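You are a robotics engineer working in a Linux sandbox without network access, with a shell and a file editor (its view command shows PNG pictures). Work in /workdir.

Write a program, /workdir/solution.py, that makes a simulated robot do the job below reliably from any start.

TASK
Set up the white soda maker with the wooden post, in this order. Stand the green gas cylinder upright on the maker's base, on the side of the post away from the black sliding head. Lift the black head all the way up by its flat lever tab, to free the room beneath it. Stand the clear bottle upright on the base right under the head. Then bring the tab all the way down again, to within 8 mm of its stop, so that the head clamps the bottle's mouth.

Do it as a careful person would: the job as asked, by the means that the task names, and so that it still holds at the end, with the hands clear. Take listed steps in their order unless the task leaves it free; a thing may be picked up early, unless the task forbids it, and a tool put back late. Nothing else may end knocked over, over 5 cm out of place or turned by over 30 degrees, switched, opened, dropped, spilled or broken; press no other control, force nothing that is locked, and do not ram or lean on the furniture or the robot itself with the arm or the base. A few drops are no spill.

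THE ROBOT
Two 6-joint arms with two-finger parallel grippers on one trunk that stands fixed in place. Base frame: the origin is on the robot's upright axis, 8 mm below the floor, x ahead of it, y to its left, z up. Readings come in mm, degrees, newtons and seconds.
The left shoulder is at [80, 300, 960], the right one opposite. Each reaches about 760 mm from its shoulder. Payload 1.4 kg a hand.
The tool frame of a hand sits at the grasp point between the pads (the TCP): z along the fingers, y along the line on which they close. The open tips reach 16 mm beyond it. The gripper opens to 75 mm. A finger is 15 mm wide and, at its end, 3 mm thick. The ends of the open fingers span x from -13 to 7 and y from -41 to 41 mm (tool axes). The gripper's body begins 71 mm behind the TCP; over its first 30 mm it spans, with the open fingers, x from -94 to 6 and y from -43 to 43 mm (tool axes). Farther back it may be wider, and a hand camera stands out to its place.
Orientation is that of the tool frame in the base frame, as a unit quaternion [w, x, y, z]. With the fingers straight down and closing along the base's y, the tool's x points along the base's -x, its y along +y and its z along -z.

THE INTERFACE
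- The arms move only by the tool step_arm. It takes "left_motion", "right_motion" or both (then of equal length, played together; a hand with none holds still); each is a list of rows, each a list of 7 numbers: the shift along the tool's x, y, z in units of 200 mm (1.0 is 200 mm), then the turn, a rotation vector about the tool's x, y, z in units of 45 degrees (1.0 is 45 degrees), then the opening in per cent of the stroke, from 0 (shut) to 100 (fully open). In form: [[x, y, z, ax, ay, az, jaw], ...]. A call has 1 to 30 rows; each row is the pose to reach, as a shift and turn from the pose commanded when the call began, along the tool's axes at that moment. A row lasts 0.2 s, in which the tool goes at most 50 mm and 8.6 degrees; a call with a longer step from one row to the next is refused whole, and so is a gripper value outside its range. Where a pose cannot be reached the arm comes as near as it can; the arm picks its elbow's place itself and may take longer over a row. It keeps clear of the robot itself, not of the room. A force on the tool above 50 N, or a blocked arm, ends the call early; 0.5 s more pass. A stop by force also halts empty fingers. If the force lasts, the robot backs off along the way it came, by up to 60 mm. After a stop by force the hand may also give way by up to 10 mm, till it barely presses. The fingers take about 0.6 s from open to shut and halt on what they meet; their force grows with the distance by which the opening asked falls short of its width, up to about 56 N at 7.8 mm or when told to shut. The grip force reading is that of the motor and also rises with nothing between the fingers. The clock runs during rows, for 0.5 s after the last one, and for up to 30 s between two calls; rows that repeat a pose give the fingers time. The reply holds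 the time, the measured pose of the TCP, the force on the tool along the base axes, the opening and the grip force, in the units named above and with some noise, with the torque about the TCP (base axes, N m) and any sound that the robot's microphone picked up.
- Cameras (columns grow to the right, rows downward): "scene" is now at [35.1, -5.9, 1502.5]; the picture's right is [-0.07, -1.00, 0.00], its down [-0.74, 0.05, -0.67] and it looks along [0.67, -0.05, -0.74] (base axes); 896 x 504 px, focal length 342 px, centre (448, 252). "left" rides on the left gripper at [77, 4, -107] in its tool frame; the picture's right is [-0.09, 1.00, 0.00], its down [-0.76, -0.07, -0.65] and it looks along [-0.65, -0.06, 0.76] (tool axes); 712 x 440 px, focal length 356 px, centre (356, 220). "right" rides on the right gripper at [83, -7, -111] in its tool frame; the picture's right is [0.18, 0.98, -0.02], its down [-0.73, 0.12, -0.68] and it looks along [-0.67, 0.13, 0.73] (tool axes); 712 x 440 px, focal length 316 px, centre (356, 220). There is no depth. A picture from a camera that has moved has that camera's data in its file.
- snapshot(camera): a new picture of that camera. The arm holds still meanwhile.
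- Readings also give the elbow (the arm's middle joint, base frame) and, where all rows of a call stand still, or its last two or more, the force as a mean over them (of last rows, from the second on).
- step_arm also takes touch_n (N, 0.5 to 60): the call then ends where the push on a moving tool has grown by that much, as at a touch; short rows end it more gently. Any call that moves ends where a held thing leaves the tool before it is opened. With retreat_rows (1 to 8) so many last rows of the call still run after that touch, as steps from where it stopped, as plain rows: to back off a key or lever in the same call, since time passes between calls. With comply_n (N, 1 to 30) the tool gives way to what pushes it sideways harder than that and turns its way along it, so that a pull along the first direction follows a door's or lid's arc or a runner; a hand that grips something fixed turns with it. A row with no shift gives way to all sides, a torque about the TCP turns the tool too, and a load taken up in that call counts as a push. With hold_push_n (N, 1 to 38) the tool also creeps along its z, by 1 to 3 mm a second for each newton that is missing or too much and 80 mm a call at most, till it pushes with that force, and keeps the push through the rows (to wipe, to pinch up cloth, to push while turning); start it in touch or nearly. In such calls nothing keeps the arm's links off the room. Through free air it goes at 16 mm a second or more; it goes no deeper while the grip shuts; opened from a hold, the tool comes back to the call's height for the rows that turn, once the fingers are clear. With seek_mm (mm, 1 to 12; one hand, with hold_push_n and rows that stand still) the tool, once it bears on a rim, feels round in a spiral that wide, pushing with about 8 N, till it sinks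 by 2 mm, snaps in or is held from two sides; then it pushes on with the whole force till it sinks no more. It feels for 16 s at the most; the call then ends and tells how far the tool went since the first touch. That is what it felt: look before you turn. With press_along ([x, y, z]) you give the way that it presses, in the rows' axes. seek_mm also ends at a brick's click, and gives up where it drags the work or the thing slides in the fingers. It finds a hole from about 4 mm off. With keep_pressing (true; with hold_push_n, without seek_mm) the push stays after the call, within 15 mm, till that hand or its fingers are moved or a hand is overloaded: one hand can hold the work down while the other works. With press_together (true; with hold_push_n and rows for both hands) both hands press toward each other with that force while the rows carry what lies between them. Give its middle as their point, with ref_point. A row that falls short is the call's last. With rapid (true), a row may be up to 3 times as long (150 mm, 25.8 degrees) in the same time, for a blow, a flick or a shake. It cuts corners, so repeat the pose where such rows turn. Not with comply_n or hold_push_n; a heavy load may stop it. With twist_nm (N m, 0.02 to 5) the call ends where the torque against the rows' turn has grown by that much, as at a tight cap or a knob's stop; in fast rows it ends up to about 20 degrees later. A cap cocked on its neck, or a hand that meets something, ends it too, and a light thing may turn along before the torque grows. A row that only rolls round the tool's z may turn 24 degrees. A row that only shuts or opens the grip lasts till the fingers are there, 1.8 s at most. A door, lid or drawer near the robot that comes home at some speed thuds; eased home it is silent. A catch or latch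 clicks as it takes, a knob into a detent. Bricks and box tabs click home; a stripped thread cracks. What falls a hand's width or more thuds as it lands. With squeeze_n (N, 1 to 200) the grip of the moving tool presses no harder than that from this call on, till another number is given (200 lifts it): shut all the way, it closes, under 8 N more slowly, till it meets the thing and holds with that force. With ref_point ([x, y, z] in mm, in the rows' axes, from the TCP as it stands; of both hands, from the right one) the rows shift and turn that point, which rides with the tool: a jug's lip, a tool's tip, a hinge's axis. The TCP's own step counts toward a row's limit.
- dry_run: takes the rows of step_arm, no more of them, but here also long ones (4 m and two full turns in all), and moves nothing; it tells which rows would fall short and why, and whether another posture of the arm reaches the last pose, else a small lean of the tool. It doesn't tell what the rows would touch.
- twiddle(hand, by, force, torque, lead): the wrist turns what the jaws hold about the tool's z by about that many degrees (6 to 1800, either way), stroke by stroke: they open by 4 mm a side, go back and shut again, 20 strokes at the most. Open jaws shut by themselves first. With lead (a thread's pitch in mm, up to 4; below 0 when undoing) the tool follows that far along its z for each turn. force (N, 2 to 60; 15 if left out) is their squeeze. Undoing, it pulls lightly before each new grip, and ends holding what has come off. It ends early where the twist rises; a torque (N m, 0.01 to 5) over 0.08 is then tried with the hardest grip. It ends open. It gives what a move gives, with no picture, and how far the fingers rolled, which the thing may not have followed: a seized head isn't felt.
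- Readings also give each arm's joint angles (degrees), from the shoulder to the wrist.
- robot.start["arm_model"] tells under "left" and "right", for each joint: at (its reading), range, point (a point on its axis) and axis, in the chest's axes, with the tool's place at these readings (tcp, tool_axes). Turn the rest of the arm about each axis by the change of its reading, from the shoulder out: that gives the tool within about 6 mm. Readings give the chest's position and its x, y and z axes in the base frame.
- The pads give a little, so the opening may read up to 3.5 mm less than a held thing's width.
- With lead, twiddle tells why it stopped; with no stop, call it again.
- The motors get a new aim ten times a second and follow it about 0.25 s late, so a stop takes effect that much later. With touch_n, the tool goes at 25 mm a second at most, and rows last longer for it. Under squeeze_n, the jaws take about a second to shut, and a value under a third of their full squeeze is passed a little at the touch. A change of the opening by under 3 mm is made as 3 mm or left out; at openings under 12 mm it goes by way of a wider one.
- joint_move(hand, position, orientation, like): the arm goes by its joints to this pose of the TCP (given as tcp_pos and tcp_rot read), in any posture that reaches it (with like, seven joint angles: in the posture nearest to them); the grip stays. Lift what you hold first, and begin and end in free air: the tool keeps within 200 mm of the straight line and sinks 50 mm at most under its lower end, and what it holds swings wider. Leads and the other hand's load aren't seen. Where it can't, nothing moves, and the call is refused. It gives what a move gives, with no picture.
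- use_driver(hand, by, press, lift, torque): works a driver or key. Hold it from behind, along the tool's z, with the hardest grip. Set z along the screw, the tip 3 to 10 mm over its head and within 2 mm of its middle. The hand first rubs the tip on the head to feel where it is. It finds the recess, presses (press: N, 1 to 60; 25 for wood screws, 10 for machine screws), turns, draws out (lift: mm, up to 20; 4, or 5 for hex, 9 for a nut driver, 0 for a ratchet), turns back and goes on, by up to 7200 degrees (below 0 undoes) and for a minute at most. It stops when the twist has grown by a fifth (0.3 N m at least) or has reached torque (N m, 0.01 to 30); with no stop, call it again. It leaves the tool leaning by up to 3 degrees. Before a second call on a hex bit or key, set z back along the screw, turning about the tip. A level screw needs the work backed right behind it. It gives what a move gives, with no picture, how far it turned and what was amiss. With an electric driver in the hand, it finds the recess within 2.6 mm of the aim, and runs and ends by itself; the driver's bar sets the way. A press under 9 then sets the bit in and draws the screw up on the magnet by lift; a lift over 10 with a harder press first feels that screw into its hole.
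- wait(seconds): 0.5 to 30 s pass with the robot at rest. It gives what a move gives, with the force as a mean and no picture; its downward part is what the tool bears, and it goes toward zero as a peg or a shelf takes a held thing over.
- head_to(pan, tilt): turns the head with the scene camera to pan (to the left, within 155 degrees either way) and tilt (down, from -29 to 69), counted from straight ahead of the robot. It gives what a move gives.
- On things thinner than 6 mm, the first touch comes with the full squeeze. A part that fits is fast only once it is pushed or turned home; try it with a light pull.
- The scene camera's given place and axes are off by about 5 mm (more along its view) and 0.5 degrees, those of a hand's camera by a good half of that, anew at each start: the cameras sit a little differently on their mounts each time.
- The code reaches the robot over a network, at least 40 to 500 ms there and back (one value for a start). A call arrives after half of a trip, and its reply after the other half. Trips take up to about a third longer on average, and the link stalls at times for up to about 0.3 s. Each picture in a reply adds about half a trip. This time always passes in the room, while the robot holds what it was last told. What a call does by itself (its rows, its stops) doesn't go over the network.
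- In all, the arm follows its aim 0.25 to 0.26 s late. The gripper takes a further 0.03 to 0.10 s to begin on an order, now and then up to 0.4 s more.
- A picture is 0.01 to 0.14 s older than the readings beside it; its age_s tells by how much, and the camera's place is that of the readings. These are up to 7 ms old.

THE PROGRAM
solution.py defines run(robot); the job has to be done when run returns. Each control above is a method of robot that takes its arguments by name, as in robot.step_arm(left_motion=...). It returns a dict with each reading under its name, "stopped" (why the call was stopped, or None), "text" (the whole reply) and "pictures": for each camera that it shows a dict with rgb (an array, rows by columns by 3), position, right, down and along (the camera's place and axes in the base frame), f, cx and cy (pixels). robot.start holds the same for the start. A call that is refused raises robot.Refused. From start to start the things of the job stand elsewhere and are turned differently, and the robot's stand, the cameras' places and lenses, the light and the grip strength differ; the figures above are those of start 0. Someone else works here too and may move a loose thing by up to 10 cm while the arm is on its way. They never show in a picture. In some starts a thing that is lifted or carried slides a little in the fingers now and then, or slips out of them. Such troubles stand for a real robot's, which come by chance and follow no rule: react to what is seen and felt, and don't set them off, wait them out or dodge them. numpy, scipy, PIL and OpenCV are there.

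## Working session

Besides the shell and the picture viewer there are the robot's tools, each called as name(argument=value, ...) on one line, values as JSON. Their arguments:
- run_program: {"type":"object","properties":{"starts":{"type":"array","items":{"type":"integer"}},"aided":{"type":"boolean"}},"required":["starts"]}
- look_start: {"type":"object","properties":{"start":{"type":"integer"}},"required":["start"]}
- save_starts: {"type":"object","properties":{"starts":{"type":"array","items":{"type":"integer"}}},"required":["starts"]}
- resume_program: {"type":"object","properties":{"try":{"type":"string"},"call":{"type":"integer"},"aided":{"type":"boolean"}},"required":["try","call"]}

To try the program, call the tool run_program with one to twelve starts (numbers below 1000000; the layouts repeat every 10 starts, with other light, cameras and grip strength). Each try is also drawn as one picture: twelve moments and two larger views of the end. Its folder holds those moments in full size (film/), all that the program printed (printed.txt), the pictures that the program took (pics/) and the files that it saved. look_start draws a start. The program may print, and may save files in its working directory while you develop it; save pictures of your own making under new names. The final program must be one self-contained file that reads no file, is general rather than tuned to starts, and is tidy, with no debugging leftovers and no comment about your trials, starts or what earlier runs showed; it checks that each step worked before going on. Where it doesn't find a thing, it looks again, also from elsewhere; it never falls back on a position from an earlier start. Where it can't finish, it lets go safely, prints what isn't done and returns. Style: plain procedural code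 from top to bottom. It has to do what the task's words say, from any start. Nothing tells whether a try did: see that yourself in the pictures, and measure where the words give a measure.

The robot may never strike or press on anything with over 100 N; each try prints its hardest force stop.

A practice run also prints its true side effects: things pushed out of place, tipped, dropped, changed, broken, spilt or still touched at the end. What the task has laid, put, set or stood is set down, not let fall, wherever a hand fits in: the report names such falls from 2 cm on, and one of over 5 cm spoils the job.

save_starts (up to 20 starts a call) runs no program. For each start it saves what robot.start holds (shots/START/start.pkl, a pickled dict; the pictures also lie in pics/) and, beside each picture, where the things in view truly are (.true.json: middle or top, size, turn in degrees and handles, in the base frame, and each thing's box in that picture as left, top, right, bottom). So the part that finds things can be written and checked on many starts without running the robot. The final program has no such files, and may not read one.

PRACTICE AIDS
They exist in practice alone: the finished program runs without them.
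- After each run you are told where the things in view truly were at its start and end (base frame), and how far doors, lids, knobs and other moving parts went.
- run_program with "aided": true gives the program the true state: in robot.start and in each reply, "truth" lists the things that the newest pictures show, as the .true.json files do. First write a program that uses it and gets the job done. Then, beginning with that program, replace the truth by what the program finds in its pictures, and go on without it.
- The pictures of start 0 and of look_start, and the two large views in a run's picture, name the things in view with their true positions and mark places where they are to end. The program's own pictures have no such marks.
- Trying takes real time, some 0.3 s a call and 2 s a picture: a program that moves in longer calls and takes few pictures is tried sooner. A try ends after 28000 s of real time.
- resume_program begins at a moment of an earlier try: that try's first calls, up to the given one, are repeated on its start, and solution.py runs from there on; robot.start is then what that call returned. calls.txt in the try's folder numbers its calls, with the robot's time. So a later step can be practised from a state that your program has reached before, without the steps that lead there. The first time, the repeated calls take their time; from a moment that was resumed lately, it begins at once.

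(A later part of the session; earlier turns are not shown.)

```bash
cd /workdir && cat dev/p2.py
```

```text
# ---------------------------------------------------------------- readings

def lineage(name):
    return [name] + (lineage(PARENT[name]) if name in PARENT else [])


def set_pose(name, pose):
    """Move a thing in the model, with all that rides on it."""
    motion = pose @ np.linalg.inv(POSE.setdefault(name, pose))
    for other in POSE:
        if name in lineage(other):
            moved = motion @ POSE[other]
            POSE[other] = make_pose(Rotation.from_matrix(moved[:3, :3]).as_matrix(), moved[:3, 3])


def unrolled(tool):
    return facing(bearing(tool[:3, 2]), -np.degrees(np.arcsin(np.clip(tool[2, 2], -1, 1))))[:3, :3]


def with_error(hand, tool, sign):
    """The true pose for a reading (sign 1), or the reading for a true pose (sign -1)."""
    error = ARM[hand]["error"]
    return nudged(tool, sign * np.r_[error[:3], unrolled(tool) @ error[3:]])


def take_reading(hand, reading):
    ARM[hand]["reading"] = reading
    ARM[hand]["joints"] = joints_for(hand, reading)[0]
    set_pose(hand, with_error(hand, reading, 1))


def take_reply(reply):
    for hand in HANDS:
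        rotation = Rotation.from_quat(np.roll(reply[hand + "_tcp_rot"], -1)).as_matrix()
        take_reading(hand, make_pose(rotation, reply[hand + "_tcp_pos"]))
        ARM[hand]["width"] = reply[hand + "_grip_width"]


def camera_pose(picture):
    axes = np.transpose([picture["right"], picture["down"], picture["along"]])
    return make_pose(Rotation.from_matrix(axes).as_matrix(), picture["position"])


def look(robot, camera):
    picture = robot.snapshot(camera=camera)["pictures"][camera]
    if camera in HANDS:
        take_reading(camera, camera_pose(picture) @ np.linalg.inv(ARM[camera]["bracket"]))
    return {"camera": camera, "given": camera_pose(picture), "f": picture["f"],
            "centre": np.array([picture["cx"], picture["cy"]]) - 0.5,
            "image": cv2.GaussianBlur(np.asarray(picture["rgb"], np.float32), (0, 0), 0.7)}


def begin(robot):
    for name in ("scene mount", "left mount", "right mount", "table"):
        POSE[name] = np.eye(4)
    for hand in HANDS:
        ARM[hand] = {"error": np.zeros(6), "trim": np.zeros(6), "drag": np.zeros(6), "load": 0.0, "opening": 75.0}
    take_reply(robot.start)
    for hand, arm in ARM.items():
        arm["bracket"] = relative(arm["reading"], camera_pose(robot.start["pictures"][hand]))
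        arm["goal"] = arm["command"] = arm["reading"]


# ---------------------------------------------------------------- matching outlines to pictures

def eye(view):
    camera = view["camera"]
    carrier = POSE[camera] @ ARM[camera]["bracket"] if camera in HANDS else view["given"]
    return carrier @ POSE[camera + " mount"]


def pixels(view, seen):
    """Where points, given in the camera's frame, lie in the picture."""
    return seen[..., :2] / np.maximum(seen[..., 2:], 1.0) * view["f"] + view["centre"]


def project(view, points):
    return pixels(view, place_points(np.linalg.inv(eye(view)), points))


def in_picture(view, spots, border=3):
    return ((spots > border) & (spots < np.array(view["image"].shape[1::-1]) - 1 - border)).all(-1)


def pieces():
    """All convex bodies in the model as (owner, solid, pose); those without an owner only hide others."""
    found = [(name, part, POSE[name]) for name in SOLIDS if name in POSE for part in SOLIDS[name]]
    for hand, arm in ARM.items():
        for side, parts in FINGER_SOLIDS.items():
            pose = POSE[hand] @ shift(y=side * arm["width"] / 2)
            found += [(owner, part, pose) for owner, part in zip((hand, hand, None), parts)]
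        found += [(None, part, POSE[hand]) for part in HAND_SOLIDS]
        found += [(None, part, pose) for part, pose in zip(LINK_SOLIDS, links(hand, arm["joints"]))]
    return found


def rim(view, part, pose):
    """The corners of a convex body's silhouette, in the camera's frame."""
    near = 15.0
    seen = place_points(pose, part[0])
    a, b = seen[part[1][(seen[part[1], 2] > near).sum(1) == 1].T]
    seen = np.vstack([seen[seen[:, 2] > near], a + (b - a) * (near - a[:, 2:]) / (b - a)[:, 2:]])
    if len(seen) < 3:
        return seen[:0]
    return seen[cv2.convexHull(pixels(view, seen).astype(np.float32), returnPoints=False)[:, 0]]


def hidden_by(part, pose, seen, joined):
    """Which points lie behind a body; where it is joined to theirs, those before it count too."""
    planes = part[2] @ np.linalg.inv(pose)
    slope = seen @ planes[:, :3].T + 1e-9
    meets = (0.7 - planes[:, 3]) / slope
    enters, leaves = np.where(slope < 0, meets, 0).max(1), np.where(slope > 0, meets, np.inf).min(1)
    return (enters < leaves) & (joined | (enters < 1))


def outline(view, name, bodies, spacing=3.0):
    """The visible silhouette of a thing: points in the camera's frame and their outward picture normals."""
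    to_eye = np.linalg.inv(eye(view))
    bodies = [(owner, part, to_eye @ pose) for owner, part, pose in bodies]
    rims = [rim(view, part, pose) for _, part, pose in bodies]
    points, normals = [np.zeros((0, 3))], [np.zeros((0, 2))]
    for (owner, _, _), corners in zip(bodies, rims):
        if owner != name or len(corners) < 3:
            continue
        loop = np.vstack([corners, corners[:1]])
        sides = np.diff(pixels(view, loop), axis=0)
        lengths = np.linalg.norm(sides, axis=1) + 1e-9
        ends = np.cumsum(lengths)
        along = np.arange(0, ends[-1], spacing)
        side = np.searchsorted(ends, along)
        share = (ends[side] - along) / lengths[side]
        first, second = (share / loop[side, 2])[:, None], ((1 - share) / loop[side + 1, 2])[:, None]
        seen = (first * loop[side] + second * loop[side + 1]) / (first + second)
        spots = pixels(view, seen)
        shown = in_picture(view, spots)
        for (other, part, pose), other_corners in zip(bodies, rims):
            if other_corners is corners or len(other_corners) < 3 or other == "bottle" != name:
                continue
            frame = pixels(view, other_corners)
            test = shown & ((spots > frame.min(0) - 2) & (spots < frame.max(0) + 2)).all(1)
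            if test.any():
                shown[test] = ~hidden_by(part, pose, seen[test], other == name != "maker")
        points.append(seen[shown])
        normals.append((sides[:, ::-1] * (1, -1) / lengths[:, None])[side[shown]])
    return np.vstack(points), np.vstack(normals)


def colours(view, spots):
    spots = np.asarray(spots, np.float32)
    return cv2.remap(view["image"], spots[..., 0], spots[..., 1], cv2.INTER_CUBIC, borderMode=cv2.BORDER_REPLICATE)


def edges_across(view, spots, normals, reach, count=10):
    """For each outline point, the offsets and strengths (0 to 1) of the edges that run parallel to it."""
    offsets = np.arange(-reach - 5, reach + 5.1, 0.5)
    line = spots[:, None] + offsets[:, None] * normals[:, None]
    tangent = normals[:, None, ::-1] * (1, -1)
    strips = [colours(view, line + k * tangent) for k in (-2, -1, 0, 1, 2)]
    across = np.linalg.norm(ndimage.gaussian_filter1d(np.mean(strips, 0), 1.0, axis=1, order=1), axis=2) * 2
    along = np.linalg.norm(2 * (strips[4] - strips[0]) + strips[3] - strips[1], axis=2) / 10
    sharp = np.maximum(across - 0.8 * ndimage.grey_opening(across, (1, 17)) - 1.5 * along, 0)
    before, here, after = across[:, :-2], across[:, 1:-1], across[:, 2:]
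    strength = (sharp / (across + 2.5))[:, 1:-1] * (here > before) * (here >= after) * (abs(offsets[1:-1]) <= reach)
    exact = offsets[1:-1] + 0.25 * (after - before) / np.maximum(2 * here - before - after, 1e-3)
    best = np.argsort(-strength, axis=1)[:, :count]
    return np.take_along_axis(exact, best, 1), np.take_along_axis(strength, best, 1)


def blur_of(view, seen):
    """How many pixels an edge may lie from its model."""
    return np.hypot(0.55, 0.45 * view["f"] / seen[:, 2])


def agreement(view, name):
    """How well a thing's outline lies on edges (0 to 1), and how many of its points show."""
    seen, normals = outline(view, name, pieces())
    if not len(seen):
        return 0.0, 0
    offsets, strength = edges_across(view, pixels(view, seen), normals, 5)
    hits = np.minimum(strength / 0.35, 1) * np.exp(-0.5 * (offsets / blur_of(view, seen)[:, None] / 1.3) ** 2)
    return hits.max(1).mean(), len(seen)


def pivot(name):
    return POSE[PARENT[name]] if PARENT.get(name) in HANDS else shift(*POSE[name][:3, 3])


def evidence(views, names, free, reach):
    """The edges near all outline points, and how each free coordinate moves these points."""
    rows, bodies = [], pieces()
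    for view, name in itertools.product(views, names):
        seen, normals = outline(view, name, bodies, 2.5 if view["camera"] == "scene" else 4.0)
        slope = np.c_[normals, -(normals * seen[:, :2]).sum(1) / seen[:, 2]] * view["f"] / seen[:, 2:]
        columns = []
        for node, spread in free.items():
            mount = node == view["camera"] + " mount"
            frame = np.eye(4) if mount else relative(pivot(node), eye(view))
            sign = int(node in lineage(name)) - int(mount or node == view["camera"])
            push = slope @ frame[:3, :3].T
            columns.append(sign * np.c_[push, np.radians(np.cross(place_points(frame, seen), push))] * spread)
        effect = np.hstack(columns)
        if effect.any():
            far = np.ceil(np.clip(3 * np.median(np.linalg.norm(effect, axis=1)), 5, reach))
            rows.append((effect, *edges_across(view, pixels(view, seen), normals, far), blur_of(view, seen)))
    return [np.concatenate(column) for column in zip(*rows)]


def fit(views, names, free, tries=60):
    """Move the free things, by about their given spread at most, till the named outlines lie on edges."""
    total = np.zeros(6 * len(free))
    for count, reach, widths in ((tries, 45, (7, 5, 4, 3, 2.3, 1.7, 1.3, 1)), (1, 8, (2, 1.5, 1, 1)), (1, 5, (1, 1))):
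        found = evidence(views, names, free, reach) if count else None
        if not found:
            continue
        effect, offsets, strength, blur = found
        steps = RANDOM.normal(size=(count, len(total))) * np.linspace(0, 1.6, count)[:, None] ** 0.5
        narrow = np.where(np.arange(count) % 3 == 2, 0.4, 1.0)[:, None, None]
        for width in widths:
            miss = (offsets - (steps @ effect.T)[..., None]) / blur[:, None]
            likely = strength ** 2 * np.exp(-0.5 * (miss / np.maximum(width * narrow, 1)) ** 2)
            support = likely.sum(2) + 0.03
            merit = np.log(support).sum(1) / 6 - 0.5 * ((total + steps) ** 2).sum(1)
            weight = likely / (6 * support * blur ** 2)[..., None]
            normal = (effect.T * weight.sum(2)[:, None]) @ effect + np.eye(len(total))
            steps = np.linalg.solve(normal, ((weight * offsets).sum(2) @ effect - total)[..., None])[..., 0]
        step = steps[merit.argmax()]
        total += step
        for (node, spread), part in zip(free.items(), step.reshape(-1, 6)):
            frame = pivot(node)
            set_pose(node, frame @ nudged(np.eye(4), part * spread) @ relative(frame, POSE[node]))
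    for hand in set(free) & set(HANDS):
        error = difference(ARM[hand]["reading"], POSE[hand])
        ARM[hand]["error"] = np.r_[error[:3], error[3:] @ unrolled(ARM[hand]["reading"])]


# ---------------------------------------------------------------- finding things

def edge_maps(view):
    """How clearly an edge passes near each pixel, for each of twelve directions."""
    if "maps" not in view:
        smooth = cv2.GaussianBlur(view["image"], (0, 0), 0.8)
        dx, dy = cv2.Sobel(smooth, -1, 1, 0) / 8, cv2.Sobel(smooth, -1, 0, 1) / 8
        slopes = [np.linalg.norm(dx * np.cos(a) + dy * np.sin(a), axis=2) for a in np.arange(12) * np.pi / 12]
        maps = np.array([np.maximum(slopes[k] - 2 * slopes[k - 6], 0) / (slopes[k] + 2) for k in range(12)])
        maps = ndimage.gaussian_filter(maps, (0, 1.2, 1.2))
        view["maps"] = maps - 0.7 * ndimage.gaussian_filter(maps, (0, 7, 7))
    return view["maps"]


def candidates(view, name, cells, count):
    """The poses near those given at which a thing's outline meets the most edges."""
    maps, found = edge_maps(view), []
    steps = np.array([(x, y, 0) for x in np.arange(-50, 50, 7.2) for y in np.arange(-50, 50, 5)])
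    for cell in cells:
        seen, normals = outline(view, name, [(name, part, cell) for part in SOLIDS[name]], 4.0)
        if len(seen) < 20:
            continue
        spots = pixels(view, seen + (steps @ eye(view)[:3, :3])[:, None])
        inside = in_picture(view, spots)
        u, v = np.moveaxis(spots.round().astype(int) * inside[..., None], -1, 0)
        scores = (maps[(bearing(normals) / 15).round().astype(int) % 12, v, u] * inside).sum(1) / (len(seen) + 15)
        found.append((scores.max(), shift(*steps[scores.argmax()]) @ cell))
    return [pose for _, pose in sorted(found, key=lambda entry: -entry[0])[:count]]


def colour_match(view, name):
    """The share of a thing's middle line that has the right colour: wood, green or nearly grey."""
    heights = {"maker": (60, 220), "cylinder": (15, 230), "bottle": (15, 180)}[name]
    line = np.linspace(*[(0, -12 * (name == "maker"), z) for z in heights], 24)
    red, green, blue = colours(view, project(view, place_points(POSE[name], line))[None])[0].T + 5
    if name == "maker":
        return np.mean(red > 1.2 * blue)
    return np.mean((green > 1.18 * red) == (name == "cylinder"))


def search(view, name, centre=None):
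    """Find a thing anywhere within reach, or near a given place. Tells whether it was found."""
    known = dict(POSE)
    if centre is None:
        places = list(itertools.product(range(450, 851, 100), range(-600, 601, 100)))
    else:
        places = centre[:2] + np.array(list(itertools.product((-100, 0, 100), repeat=2)))
    if name == "maker":
        height = POSE["maker"][2, 3] if "maker" in POSE else ARM["left"]["work height"]
        cells = [shift(x, y, height) @ turn("z", yaw) for x, y in places for yaw in range(-45, 46, 10) if abs(y) < 450]
        free = {"maker": (10, 6, 0.5 if "maker" in POSE else 15, 0, 0, 5)}
    else:
        cells = [shift(x, y, POSE["maker"][2, 3]) for x, y in places]
        free = {name: (5, 4, 0, 0, 0, 0)}
    best_score, best = 0.5, known
    for pose in candidates(view, name, cells, 8):
        set_pose(name, pose)
        fit([view], [name], free, 12)
        match, shown = agreement(view, name)
        score = match * min(shown / 50, 1) * min(0.4 + colour_match(view, name), 1)
        DEBUG.append((name, round(score, 2), POSE[name][:3, 3].round()))
        if score > best_score:
            best_score, best = score, dict(POSE)
    POSE.clear()
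    POSE.update(best)
    return best is not known
```

```bash
cd /workdir && cat dev/p3.py dev/base.py dev/e2.py dev/e3.py dev/t2.py
```

```text
# ---------------------------------------------------------------- other things on the table

MAP_CORNER, MAP_CELL, MAP_SHAPE = np.array([200.0, -800.0, 0.0]), 8.0, (100, 200, 56)


def silhouettes(view):
    mask = np.zeros(view["image"].shape[:2], np.uint8)
    for _, part, pose in pieces():
        corners = rim(view, part, relative(eye(view), pose))
        if len(corners) > 2:
            cv2.fillConvexPoly(mask, pixels(view, corners).round().astype(np.int32), 1)
    return cv2.dilate(mask, np.ones((7, 7), np.uint8)) > 0


def raised_points(main, others):
    """Points above the table that belong to no known thing, by stereo between turns of the head."""
    def texture(view):
        return view["image"] - cv2.GaussianBlur(view["image"], (0, 0), 2.0)

    def lens(view):
        return np.array([[view["f"], 0, view["centre"][0]], [0, view["f"], view["centre"][1]], [0, 0, 1]])

    camera, size = eye(main), main["image"].shape[1::-1]
    drop = camera[2, 3] - POSE["maker"][2, 3]
    nearness = np.arange(0.36, 2.1, 0.02)
    own, unknown = texture(main), ~silhouettes(main)
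    layers = [np.dstack([texture(view), ~silhouettes(view)]).astype(np.float32) for view in others]
    costs = np.zeros((len(nearness),) + unknown.shape, np.float32)
    for cost, near in zip(costs, nearness):
        weight = np.zeros_like(cost)
        for view, layer in zip(others, layers):
            step = relative(eye(view), camera)
            plane = step[:3, :3] - np.outer(step[:3, 3], camera[2, :3]) * near / drop
            warped = cv2.warpPerspective(layer, lens(view) @ plane @ np.linalg.inv(lens(main)), size,
                                         flags=cv2.INTER_LINEAR | cv2.WARP_INVERSE_MAP)
            usable = (warped[..., 3] > 0.99) & unknown
            cost += usable * np.sqrt((warped[..., :3] - own) ** 2 @ np.ones(3, np.float32))
            weight += usable
        cost[:] = (cv2.blur(cost, (7, 7)) + 3) / (cv2.blur(weight, (7, 7)) + 0.01)
    best, lowest = costs.argmin(0), costs.min(0)
    rival = np.where(abs(np.arange(len(nearness))[:, None, None] - best) > 5, costs, np.inf).min(0)
    v, u = np.nonzero(unknown & (lowest < 0.7 * costs[nearness < 1.03].min(0)) & (lowest < 0.72 * rival))
    rays = np.c_[u, v, np.ones(len(u))] @ (camera[:3, :3] @ np.linalg.inv(lens(main))).T
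    points = camera[:3, 3] - rays * (drop / nearness[best[v, u]] / rays[:, 2])[:, None]
    return points[rays[:, 2] < 0]


def map_clutter(points):
    """Store the distance to the nearest other thing for all places above the table."""
    CLUTTER["corner"] = MAP_CORNER + (0, 0, POSE["maker"][2, 3])
    cells = ((points - CLUTTER["corner"]) / MAP_CELL).round().astype(int)
    counts = np.zeros(MAP_SHAPE)
    np.add.at(counts, tuple(cells[((cells >= 0) & (cells < MAP_SHAPE)).all(1)].T), 1)
    filled = (counts > 0) & (ndimage.uniform_filter(counts, 3) * 27 > 14)
    filled = np.flip(np.logical_or.accumulate(np.flip(filled, 2), 2), 2)
    filled[-1, -1, 0] = True
    CLUTTER["distance"] = ndimage.distance_transform_edt(~filled) * MAP_CELL


import numpy as np, pickle
from scipy.spatial.transform import Rotation as Rot
def quat(R):
    x,y,z,w=Rot.from_matrix(R).as_quat(); return [float(w),float(x),float(y),float(z)]
def mat(q):
    return Rot.from_quat([q[1],q[2],q[3],q[0]]).as_matrix()
def aim(yaw,pitch,roll=0):
    R0=np.array([[0,0,1],[0,1,0],[-1,0,0.]])
    return Rot.from_euler('ZY',[yaw,pitch],degrees=True).as_matrix()@R0@Rot.from_euler('z',roll,degrees=True).as_matrix()
CMD={}; JAW={'left':100,'right':100}; LOG=[]
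def show(r,h,tag=''):
    p=np.array(r[h+'_tcp_pos']);R=mat(r[h+'_tcp_rot'])
    e=p-CMD[h][0]; a=Rot.from_matrix(R@CMD[h][1].T).as_rotvec(degrees=True)
    print(tag,h,'t',r['time_s'],'p',p,'err',e.round(1),a.round(1),'F',r[h+'_wrist_force'],'M',r[h+'_moment'],'w',r[h+'_grip_width'],r[h+'_gripper_force'],'q',r[h+'_joint angles'],r['stopped'],list(r.get('pictures',{})))
    LOG.append((tag,r))
def jm(robot,h,p,R,tag='jm'):
    r=robot.joint_move(hand=h,position=[float(v) for v in p],orientation=quat(R)); CMD[h]=(np.array(p,float),R); show(r,h,tag); return r
def mv(robot,h,p=None,R=None,jaw=None,step=25,tag='mv',hold=1,**kw):
    p0,R0=CMD[h]; p=p0 if p is None else np.array(p,float); R=R0 if R is None else R
    if jaw is not None: JAW[h]=jaw
    d=R0.T@(p-p0); a=Rot.from_matrix(R0.T@R).as_rotvec(degrees=True)
    n=int(min(30-hold,max(1,np.ceil(np.linalg.norm(d)/step),np.ceil(np.linalg.norm(a)/6))))
    rows=[[float(v) for v in list(d*min(1,k/n)/200)+list(a*min(1,k/n)/45)+[JAW[h]]] for k in range(1,n+1+hold)]
    r=robot.step_arm(**{h+'_motion':rows},**kw); CMD[h]=(p,R); show(r,h,tag); return r
def snap(robot,c,tag='snap'):
    r=robot.snapshot(camera=c); LOG.append((tag,r)); return r
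def dump():
    pickle.dump(LOG,open('log.pkl','wb'))
def thing(r,name):
    for t in r['truth']:
        if t['name']==name: return t
def show(r,h,tag=''): LOG.append((tag,r))
def run(robot):
    LOG.append(('start',robot.start))
    m=np.array(thing(robot.start,'soda maker bottle stand')['top'])
    m[1]-=60
    try:
        for h,s in (('left',1),('right',-1)):
            CMD[h]=(np.array(robot.start[h+'_tcp_pos']),mat(robot.start[h+'_tcp_rot']))
            r=mv(robot,h,[270,CMD[h][0][1],920],aim(0,90))
            r=jm(robot,h,[230,s*520,1020],aim(s*35,55))
        pan=float(np.degrees(np.arctan2(m[1],m[0])))
        for d in (-54,-36,-18,18,36,54,0):
            LOG.append(('head',robot.head_to(pan=pan+d,tilt=38)))
            snap(robot,'scene')
        for h,s in (('left',1),('right',-1)):
            p=np.array([330,s*300+m[1]*.3,1120]); d=m-p
            jm(robot,h,p,aim(np.degrees(np.arctan2(d[1],d[0])),30)); snap(robot,h)
        snap(robot,'scene')
    finally:
        dump()
def tr(robot,names,cams=('scene',)):
    for c in cams[::-1]: r=snap(robot,c)
    for t in r['truth']:
        if any(n in t['name'] for n in names) or t['name']=='soda maker':
            if 'centre' in t: print('   T',t['name'],t.get('centre'),t.get('tilt'),t.get('foot_top_z'),t.get('now'))
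def show(r,h,tag=''):
    p=np.array(r[h+'_tcp_pos']);R=mat(r[h+'_tcp_rot'])
    e=p-CMD[h][0]; a=Rot.from_matrix(R@CMD[h][1].T).as_rotvec(degrees=True)
    print(tag,'p',p.round(),'err',e.round(1),a.round(1),'F',r[h+'_wrist_force'],'w',r[h+'_grip_width'],r[h+'_gripper_force'],r['stopped'] or '')
    LOG.append((tag,r))
def run(robot):
    LOG.append(('start',robot.start))
    try:
        for h,s in (('left',1),('right',-1)):
            CMD[h]=(np.array(robot.start[h+'_tcp_pos']),mat(robot.start[h+'_tcp_rot']))
            r=mv(robot,h,[300,s*330,900],aim(0,90))
            r=jm(robot,h,[350,s*380,1080],aim(0,30))
        jm(robot,'left',[380,150,1080],aim(-40,35))
        h='right'; R=aim(10,7.4,-4.8); c=np.array([583,-209,888+175+8.]); d=aim(10,0)[:,2]
        mv(robot,h,c-70*d,R); tr(robot,['gas cyl'],('scene','right'))
        mv(robot,h,c+3*d,R,step=12); tr(robot,['gas cyl'],('scene','right'))
        mv(robot,h,jaw=0,hold=3,tag='shut'); tr(robot,['gas cyl'],('scene','right'))
        mv(robot,h,c+3*d+[0,0,35],step=6,tag='lift'); tr(robot,['gas cyl'],('scene','right','left'))
        for dz in (38,41,38,35,32):
            mv(robot,h,c+3*d+[0,0,dz],step=6,tag='dz%d'%dz); tr(robot,['gas cyl'])
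        print(robot.dry_run(right_motion=[[0,0,2,0,0,0,0]])['text'])
        mv(robot,h,c+100*d+[0,0,32],step=12,tag='fwd'); tr(robot,['gas cyl'])
        mv(robot,h,c+100*d+[0,0,-3],step=5,tag='down'); tr(robot,['gas cyl'])
        mv(robot,h,jaw=100,hold=3,tag='open'); tr(robot,['gas cyl'])
        mv(robot,h,c-100*d); mv(robot,h,[430,-150,1100],aim(35,30))
        h='left'; R=aim(0,-1.5,-90); print(R.round(1)); c=np.array([683,93,1122.]); d=aim(0,0)[:,2]
        mv(robot,h,[420,250,1100],aim(-15,10))
        b=np.array([591,135,888+165.]); R2=aim(-15,-1.5,1.7); d2=aim(-15,0)[:,2]
        mv(robot,h,b-80*d2,R2); tr(robot,['soda bottle'],('scene','left'))
        mv(robot,h,b,step=12); tr(robot,['soda bottle'],('scene','left'))
        mv(robot,h,jaw=0,hold=3,tag='shut'); tr(robot,['soda bottle'],('scene','left'))
        mv(robot,h,b+[0,0,35],step=6,tag='lift'); tr(robot,['soda bottle'],('scene','left','right'))
        mv(robot,h,b+[-20,-150,35],tag='side'); tr(robot,['soda bottle'])
        mv(robot,h,b+[-20,-150,-2],step=5,tag='down'); tr(robot,['soda bottle'])
        mv(robot,h,jaw=100,hold=3,tag='open'); tr(robot,['soda bottle'])
        mv(robot,h,b+[-20,-150,0]-90*d2)
        mv(robot,h,[450,200,1180])
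        R=aim(-10,-1.5,-90+1.7); d=aim(-10,0)[:,2]
        mv(robot,h,c-150*d+[0,0,50],R)
        mv(robot,h,c-70*d,R); tr(robot,['head'],('scene','left'))
        mv(robot,h,c,step=12); tr(robot,['head'],('scene','left','right'))
        mv(robot,h,jaw=0,hold=3,tag='shut',squeeze_n=15); tr(robot,['head'],('scene','left'))
        for dz in (10,20,30,40,46,52):
            mv(robot,h,c+[0,0,dz],step=5,tag='dz%d'%dz); tr(robot,['head'])
        mv(robot,h,jaw=40,hold=3,tag='open'); mv(robot,h,c-70*d+[0,0,46]); robot.wait(seconds=10); tr(robot,['head'],('scene','left','right'))
    finally:
        dump()
import pickle,glob,json,time,sys,types
DEBUG=[]
exec(open('dev/p1.py').read()+open('dev/p2.py').read()+open('dev/p3.py').read())
np.set_printoptions(suppress=True,linewidth=200)
for n in range(10+int(sys.argv[1]),20,2):
    L=pickle.load(open(f'runs/004_start{n}/log.pkl','rb')); s=L[0][1]; T={t['name']:t for t in s['truth']}
    robot=types.SimpleNamespace(start=s); POSE.clear(); begin(robot); ARM['left']['work height']=885; t0=time.time(); V=[]
    for tag,r in L[1:]:
        if tag!='snap': take_reply(r); continue
        for t in r['truth']: T[t['name']]=t
        robot.snapshot=lambda camera:r; V.append(look(robot,'scene'))
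        if len(V)==7: break
    out=[n]
    for name in('maker','cylinder','bottle'):
        DEBUG.clear(); search(V[-1],name); POSE['head']=POSE['maker']
        out+=[max(d[1] for d in DEBUG),max([d[1] for d in DEBUG if np.linalg.norm(d[2]-POSE[name][:3,3])>120]+[0])]
    fit(V,['maker','head','cylinder','bottle'],{'scene mount':(5,5,7,.5,.5,.5),'table':(15,15,10,0,0,0),'maker':(3,3,0,0,0,2),'cylinder':(5,3,0,0,0,0),'bottle':(5,3,0,0,0,0)},1)
    for name,tn in (('maker','soda maker bottle stand'),('cylinder','gas cylinder'),('bottle','soda bottle')):
        tp=np.array(T[tn].get('top') or T[tn]['centre'][:2]+T[tn]['foot_top_z'][:1]); p=(POSE[name]@(shift(0,60,20) if name=='maker' else np.eye(4)))[:3,3]
        out+=[name[0],(p-tp).round(1)]
    t1=time.time(); P=raised_points(V[-1],V[:-1]); map_clutter(P)
    print(*out,difference(np.eye(4),POSE['scene mount']).round(1),round(t1-t0),round(time.time()-t1))
    H=(CLUTTER['distance']==0).sum(2)*8.; im=cv2.applyColorMap(np.clip(H,0,255).astype(np.uint8),cv2.COLORMAP_JET)[...,::-1].copy(); im[H==0]=40
    im=cv2.resize(im[::-1,::-1],None,fx=3,fy=3,interpolation=cv2.INTER_NEAREST)
    for t in T.values():
        if 'foot_top_z' in t and t['name']!='lid':
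            c=(int((796-t['centre'][1])/8*3),int((996-t['centre'][0])/8*3)); cv2.circle(im,c,int(t['size'][0]/16*3),(255,255,255),1); cv2.putText(im,t['name'][:6]+str(int(t['size'][2])),(c[0]-25,c[1]+30),0,.4,(255,255,255))
    cv2.imwrite(f'/tmp/m{n}.png',im[...,::-1])
```

```bash
cd /workdir && cat runs/005_start0/printed.txt | cut -c1-220 | head -120; cat runs/005_start0/calls.txt | head -20
```

```text
mv p [301. 328. 900.] err [ 1.4 -1.6 -0.3] [0.  0.2 0. ] F [3.0, -1.0, 0.7] w 75.0 0.1 
jm p [ 350.  379. 1079.] err [-0.4 -0.8 -1. ] [-0.4  0.3  0. ] F [2.8, -0.2, 2.8] w 75.0 0.0 
mv p [ 299. -329.  899.] err [-0.7  1.2 -1. ] [-0.2  0.6 -0.1] F [4.5, 0.8, 0.5] w 75.0 0.1 
jm p [ 351. -380. 1081.] err [0.7 0.  1.2] [-0.2 -0.  -0.3] F [0.4, 2.9, -0.2] w 75.0 0.1 
jm p [ 380.  150. 1081.] err [ 0.3 -0.1  0.6] [-0.5 -0.6 -0.2] F [-3.8, 1.4, -2.8] w 75.0 0.1 
mv p [ 510. -222. 1067.] err [-4.5 -0.4 -4.4] [ 0.3  0.7 -0.1] F [-4.4, -1.8, -1.2] w 75.0 0.0 
   T gas cylinder [581.0, -206.0, 1021.0] 0 [888.0, 1153.0] None
   T soda maker [720.0, -22.0, 1056.0] 0 [888.0, 1223.0] None
mv p [ 584. -209. 1073.] err [-2.3 -0.6  1.8] [ 0.5 -0.3 -0.2] F [-4.9, -1.0, -0.6] w 75.0 0.2 
   T gas cylinder [581.0, -206.0, 1021.0] 0 [888.0, 1153.0] None
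   T soda maker [720.0, -22.0, 1056.0] 0 [888.0, 1223.0] None
shut p [ 585. -207. 1074.] err [-1.4  1.1  3.1] [ 0.8 -0.2  0.2] F [-2.6, -0.8, -0.4] w 56.5 55.4 
   T gas cylinder [582.0, -209.0, 1021.0] 0 [888.0, 1153.0] None
   T soda maker [720.0, -22.0, 1056.0] 0 [888.0, 1223.0] None
lift p [ 582. -208. 1075.] err [ -3.7   0.5 -30.9] [-0.1  4.6  0.3] F [-3.0, 0.3, -5.4] w 56.5 54.9 
   T gas cylinder [578.0, -209.0, 1021.0] 0 [888.0, 1153.0] None
   T soda maker [720.0, -22.0, 1056.0] 0 [888.0, 1223.0] None
dz38 p [ 582. -207. 1075.] err [ -4.1   1.1 -34.3] [-0.2  5.3  0.1] F [-2.3, -0.4, -5.9] w 56.5 55.3 
   T gas cylinder [578.0, -210.0, 1021.0] 0 [888.0, 1153.0] None
   T soda maker [720.0, -22.0, 1056.0] 0 [888.0, 1223.0] None
dz41 p [ 582. -208. 1075.] err [ -4.4   0.8 -37.2] [-0.3  5.7  0.2] F [-1.6, -1.2, -6.0] w 56.5 55.1 
   T gas cylinder [577.0, -210.0, 1021.0] 0 [888.0, 1153.0] None
   T soda maker [720.0, -22.0, 1056.0] 0 [888.0, 1223.0] None
dz38 p [ 582. -208. 1075.] err [ -4.4   0.6 -34.3] [-0.3  5.7  0.2] F [-0.3, -0.6, -4.5] w 56.5 54.6 
   T gas cylinder [577.0, -210.0, 1021.0] 0 [888.0, 1153.0] None
   T soda maker [720.0, -22.0, 1056.0] 0 [888.0, 1223.0] None
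dz35 p [ 582. -208. 1075.] err [ -4.4   0.6 -31.3] [-0.3  5.7  0.2] F [2.1, 0.5, -2.4] w 56.5 54.9 
   T gas cylinder [577.0, -210.0, 1021.0] 0 [888.0, 1153.0] None
   T soda maker [720.0, -22.0, 1056.0] 0 [888.0, 1223.0] None
dz32 p [ 582. -207. 1074.] err [ -4.5   1.2 -28.5] [-0.3  5.6  0.2] F [2.1, 0.0, -0.9] w 56.5 54.6 
   T gas cylinder [577.0, -210.0, 1021.0] 0 [888.0, 1153.0] None
   T soda maker [720.0, -22.0, 1056.0] 0 [888.0, 1223.0] None
right hand would fall short: row 1 (row 1: the arm is stretched; short by 200.0 mm and 0.0 degrees; no clear posture reaches the last pose from here)
fwd p [ 674. -191. 1074.] err [ -8.    0.3 -28.6] [-0.1  5.2  0.2] F [-7.3, -1.9, -4.0] w 56.5 54.7 
   T gas cylinder [670.0, -194.0, 1021.0] 0 [888.0, 1153.0] None
   T soda maker [720.0, -22.0, 1056.0] 0 [888.0, 1223.0] None
down p [ 679. -190. 1074.] err [-2.9  1.1  6.3] [0.8 0.6 0.2] F [-1.3, -0.9, 3.0] w 56.3 54.2 
   T gas cylinder [675.0, -193.0, 1021.0] 1 [888.0, 1154.0] None
   T soda maker [720.0, -22.0, 1056.0] 0 [888.0, 1223.0] None
open p [ 679. -191. 1077.] err [-2.1  0.7  8.8] [ 0.8 -0.1  0.1] F [0.6, 0.3, 1.9] w 75.0 0.0 
   T gas cylinder [674.0, -194.0, 1021.0] 0 [888.0, 1153.0] None
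   T soda maker [720.0, -22.0, 1056.0] 0 [888.0, 1223.0] None
mv p [ 487. -224. 1071.] err [ 2.9  2.9 -0.3] [ 0.4 -0.3  0.3] F [2.7, 0.1, 0.7] w 75.0 0.0 
mv p [ 430. -153. 1098.] err [-0.4 -2.7 -2.5] [ 0.3 -0.2 -0.8] F [-2.6, -1.2, -1.8] w 75.0 0.1 
[[ 0.  0.  1.]
 [-1.  0.  0.]
 [-0. -1.  0.]]
mv p [ 420.  248. 1099.] err [-0.2 -1.9 -1.4] [ 0.3  0.4 -0.4] F [2.8, -0.8, 1.9] w 75.0 0.1 
mv p [ 511.  157. 1051.] err [-3.   1.2 -2.1] [-0.1  0.4  0. ] F [-4.9, 2.3, -0.3] w 75.0 0.0 
   T soda bottle [593.0, 137.0, 988.0] 0 [888.0, 1088.0] None
   T soda maker [720.0, -22.0, 1056.0] 0 [888.0, 1223.0] None
mv p [ 588.  134. 1055.] err [-2.5 -1.   1.7] [-0.2 -0.3  0.2] F [-5.5, 1.3, -0.2] w 75.0 0.0 
   T soda bottle [593.0, 137.0, 988.0] 0 [888.0, 1088.0] None
   T soda maker [720.0, -22.0, 1056.0] 0 [888.0, 1223.0] None
shut p [ 591.  134. 1069.] err [ 0.4 -1.  15.8] [-1.  -2.7  0.1] F [-1.6, 0.3, 0.4] w 45.3 46.9 
   T soda bottle [594.0, 133.0, 988.0] 1 [888.0, 1089.0] None
   T soda maker [720.0, -22.0, 1056.0] 0 [888.0, 1223.0] None
lift p [ 592.  134. 1080.] err [ 0.6 -0.7 -8.2] [0.3 1.  0.2] F [-2.1, 0.5, -3.4] w 39.6 55.1 
   T soda bottle [590.0, 135.0, 989.0] 2 [887.0, 1091.0] None
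   T soda maker [720.0, -22.0, 1056.0] 0 [888.0, 1223.0] None
side p [ 570.  -14. 1082.] err [-0.7  1.4 -6.4] [ 0.4  1.2 -0. ] F [-4.0, 3.6, -0.6] w 39.6 55.3 
   T soda bottle [569.0, -10.0, 990.0] 3 [888.0, 1092.0] None
   T soda maker [720.0, -22.0, 1056.0] 0 [888.0, 1223.0] None
down p [ 573.  -15. 1078.] err [ 1.7  0.2 27.4] [-1.9 -2.5  0.2] F [-0.4, 1.6, 4.7] w 39.6 55.0 
   T soda bottle [575.0, -14.0, 988.0] 0 [888.0, 1088.0] None
   T soda maker [720.0, -22.0, 1056.0] 0 [888.0, 1223.0] None
open p [ 571.  -14. 1067.] err [ 0.3  1.1 16.3] [-1.1 -1.6  0.2] F [-1.3, 1.2, 2.2] w 74.8 0.0 
   T soda bottle [576.0, -14.0, 988.0] 0 [888.0, 1088.0] None
   T soda maker [720.0, -22.0, 1056.0] 0 [888.0, 1223.0] None
mv p [ 486.    6. 1048.] err [ 1.6 -2.1 -5.5] [0.3 0.5 0.1] F [3.2, -1.3, 0.6] w 74.8 0.0 
mv p [ 452.  198. 1175.] err [ 1.8 -2.2 -4.8] [0.3 0.2 0.4] F [-1.6, -1.1, -3.0] w 74.8 0.0 
mv p [ 534.  120. 1169.] err [-1.4  1.5 -3.2] [ 0.4  0.5 -0.1] F [-2.4, 1.7, -0.6] w 74.8 0.1 
mv p [ 612.  106. 1120.] err [-2.4  0.6 -2.3] [0.4 0.6 0.1] F [-5.5, 0.2, 0.0] w 74.8 0.0 
   T soda maker sealing head [698.0, 54.0, 1122.0] None None 44.0
   T soda maker [720.0, -22.0, 1056.0] 0 [888.0, 1223.0] None
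mv p [ 681.   93. 1126.] err [-2.3 -0.4  4.2] [ 0.2 -0.6  0.2] F [-5.3, 1.2, -1.4] w 74.8 0.0 
   T soda maker sealing head [698.0, 54.0, 1122.0] None None 44.0
   T soda maker [720.0, -22.0, 1056.0] 0 [888.0, 1223.0] None
shut p [ 681.   93. 1127.] err [-2.3  0.1  4.9] [-0.2 -0.6  0.1] F [-4.4, 1.2, -1.2] w 12.1 19.8 
   T soda maker sealing head [698.0, 54.0, 1122.0] None None 44.0
   T soda maker [720.0, -22.0, 1056.0] 0 [888.0, 1223.0] None
dz10 p [ 681.   93. 1127.] err [-1.6  0.  -4.7] [-0.4  0.2  0.2] F [-6.5, 0.7, -1.0] w 11.9 19.6 
   T soda maker sealing head [698.0, 54.0, 1122.0] None None 44.0
   T soda maker [721.0, -22.0, 1056.0] 0 [888.0, 1223.0] None
dz20 p [ 683.   93. 1128.] err [ -0.1  -0.4 -14. ] [-0.1  1.3  0.2] F [-6.3, 3.0, -3.1] w 12.1 20.0 
   T soda maker sealing head [699.0, 55.0, 1122.0] None None 44.0
   T soda maker [721.0, -21.0, 1056.0] 0 [888.0, 1223.0] None
dz30 p [ 684.   93. 1129.] err [  1.3   0.1 -23.3] [0.4 3.2 0.2] F [-5.7, 1.5, -3.7] w 12.5 18.8 
   T soda maker sealing head [701.0, 55.0, 1122.0] None None 44.0
   T soda maker [722.0, -21.0, 1056.0] 0 [888.0, 1223.0] None
dz40 p [ 685.   93. 1129.] err [  2.    0.  -32.7] [0.9 4.3 0.1] F [-5.1, 1.5, -4.4] w 13.2 19.2 
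   T soda maker sealing head [701.0, 56.0, 1122.0] None None 43.9
   T soda maker [722.0, -20.0, 1056.0] 0 [888.0, 1223.0] None
dz46 p [ 685.   93. 1130.] err [  2.3   0.  -38.3] [1.4 5.2 0.2] F [-6.4, 1.9, -5.4] w 13.6 19.8 
   T soda maker sealing head [701.0, 56.0, 1122.0] None None 43.8
   T soda maker [723.0, -20.0, 1056.0] 0 [888.0, 1223.0] None
dz52 p [ 686.   93. 1132.] err [  3.    0.1 -42. ] [1.7 5.5 0.3] F [-9.0, 2.4, -7.7] w 14.1 18.3 
   T soda maker sealing head [702.0, 56.0, 1125.0] None None 41.5
   T soda maker [723.0, -20.0, 1056.0] 0 [888.0, 1223.0] None
open p [ 687.   93. 1141.] err [  3.7  -0.1 -32.8] [1.3 4.7 0.2] F [-2.6, 1.1, -3.2] w 30.4 1.8 
mv p [ 616.  106. 1168.] err [ 2.4  0.4 -0.1] [ 0.2  0.1 -0.1] F [6.0, -1.0, 2.2] w 29.9 0.1 
   T soda maker sealing head [701.0, 56.0, 1127.0] None None 39.4
   T soda maker [722.0, -20.0, 1056.0] 0 [888.0, 1223.0] None
1 1.8 s step_arm
2 3.0 s joint_move
3 4.8 s step_arm
4 6.0 s joint_move
5 7.3 s joint_move
6 10.1 s step_arm
7 10.1 s snapshot
8 10.3 s snapshot
9 12.5 s step_arm
10 12.6 s snapshot
11 12.7 s snapshot
12 14.3 s step_arm
13 14.4 s snapshot
14 14.5 s snapshot
15 16.5 s step_arm
16 16.6 s snapshot
17 16.7 s snapshot
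18 16.8 s snapshot
19 17.9 s step_arm
20 18.0 s snapshot
```

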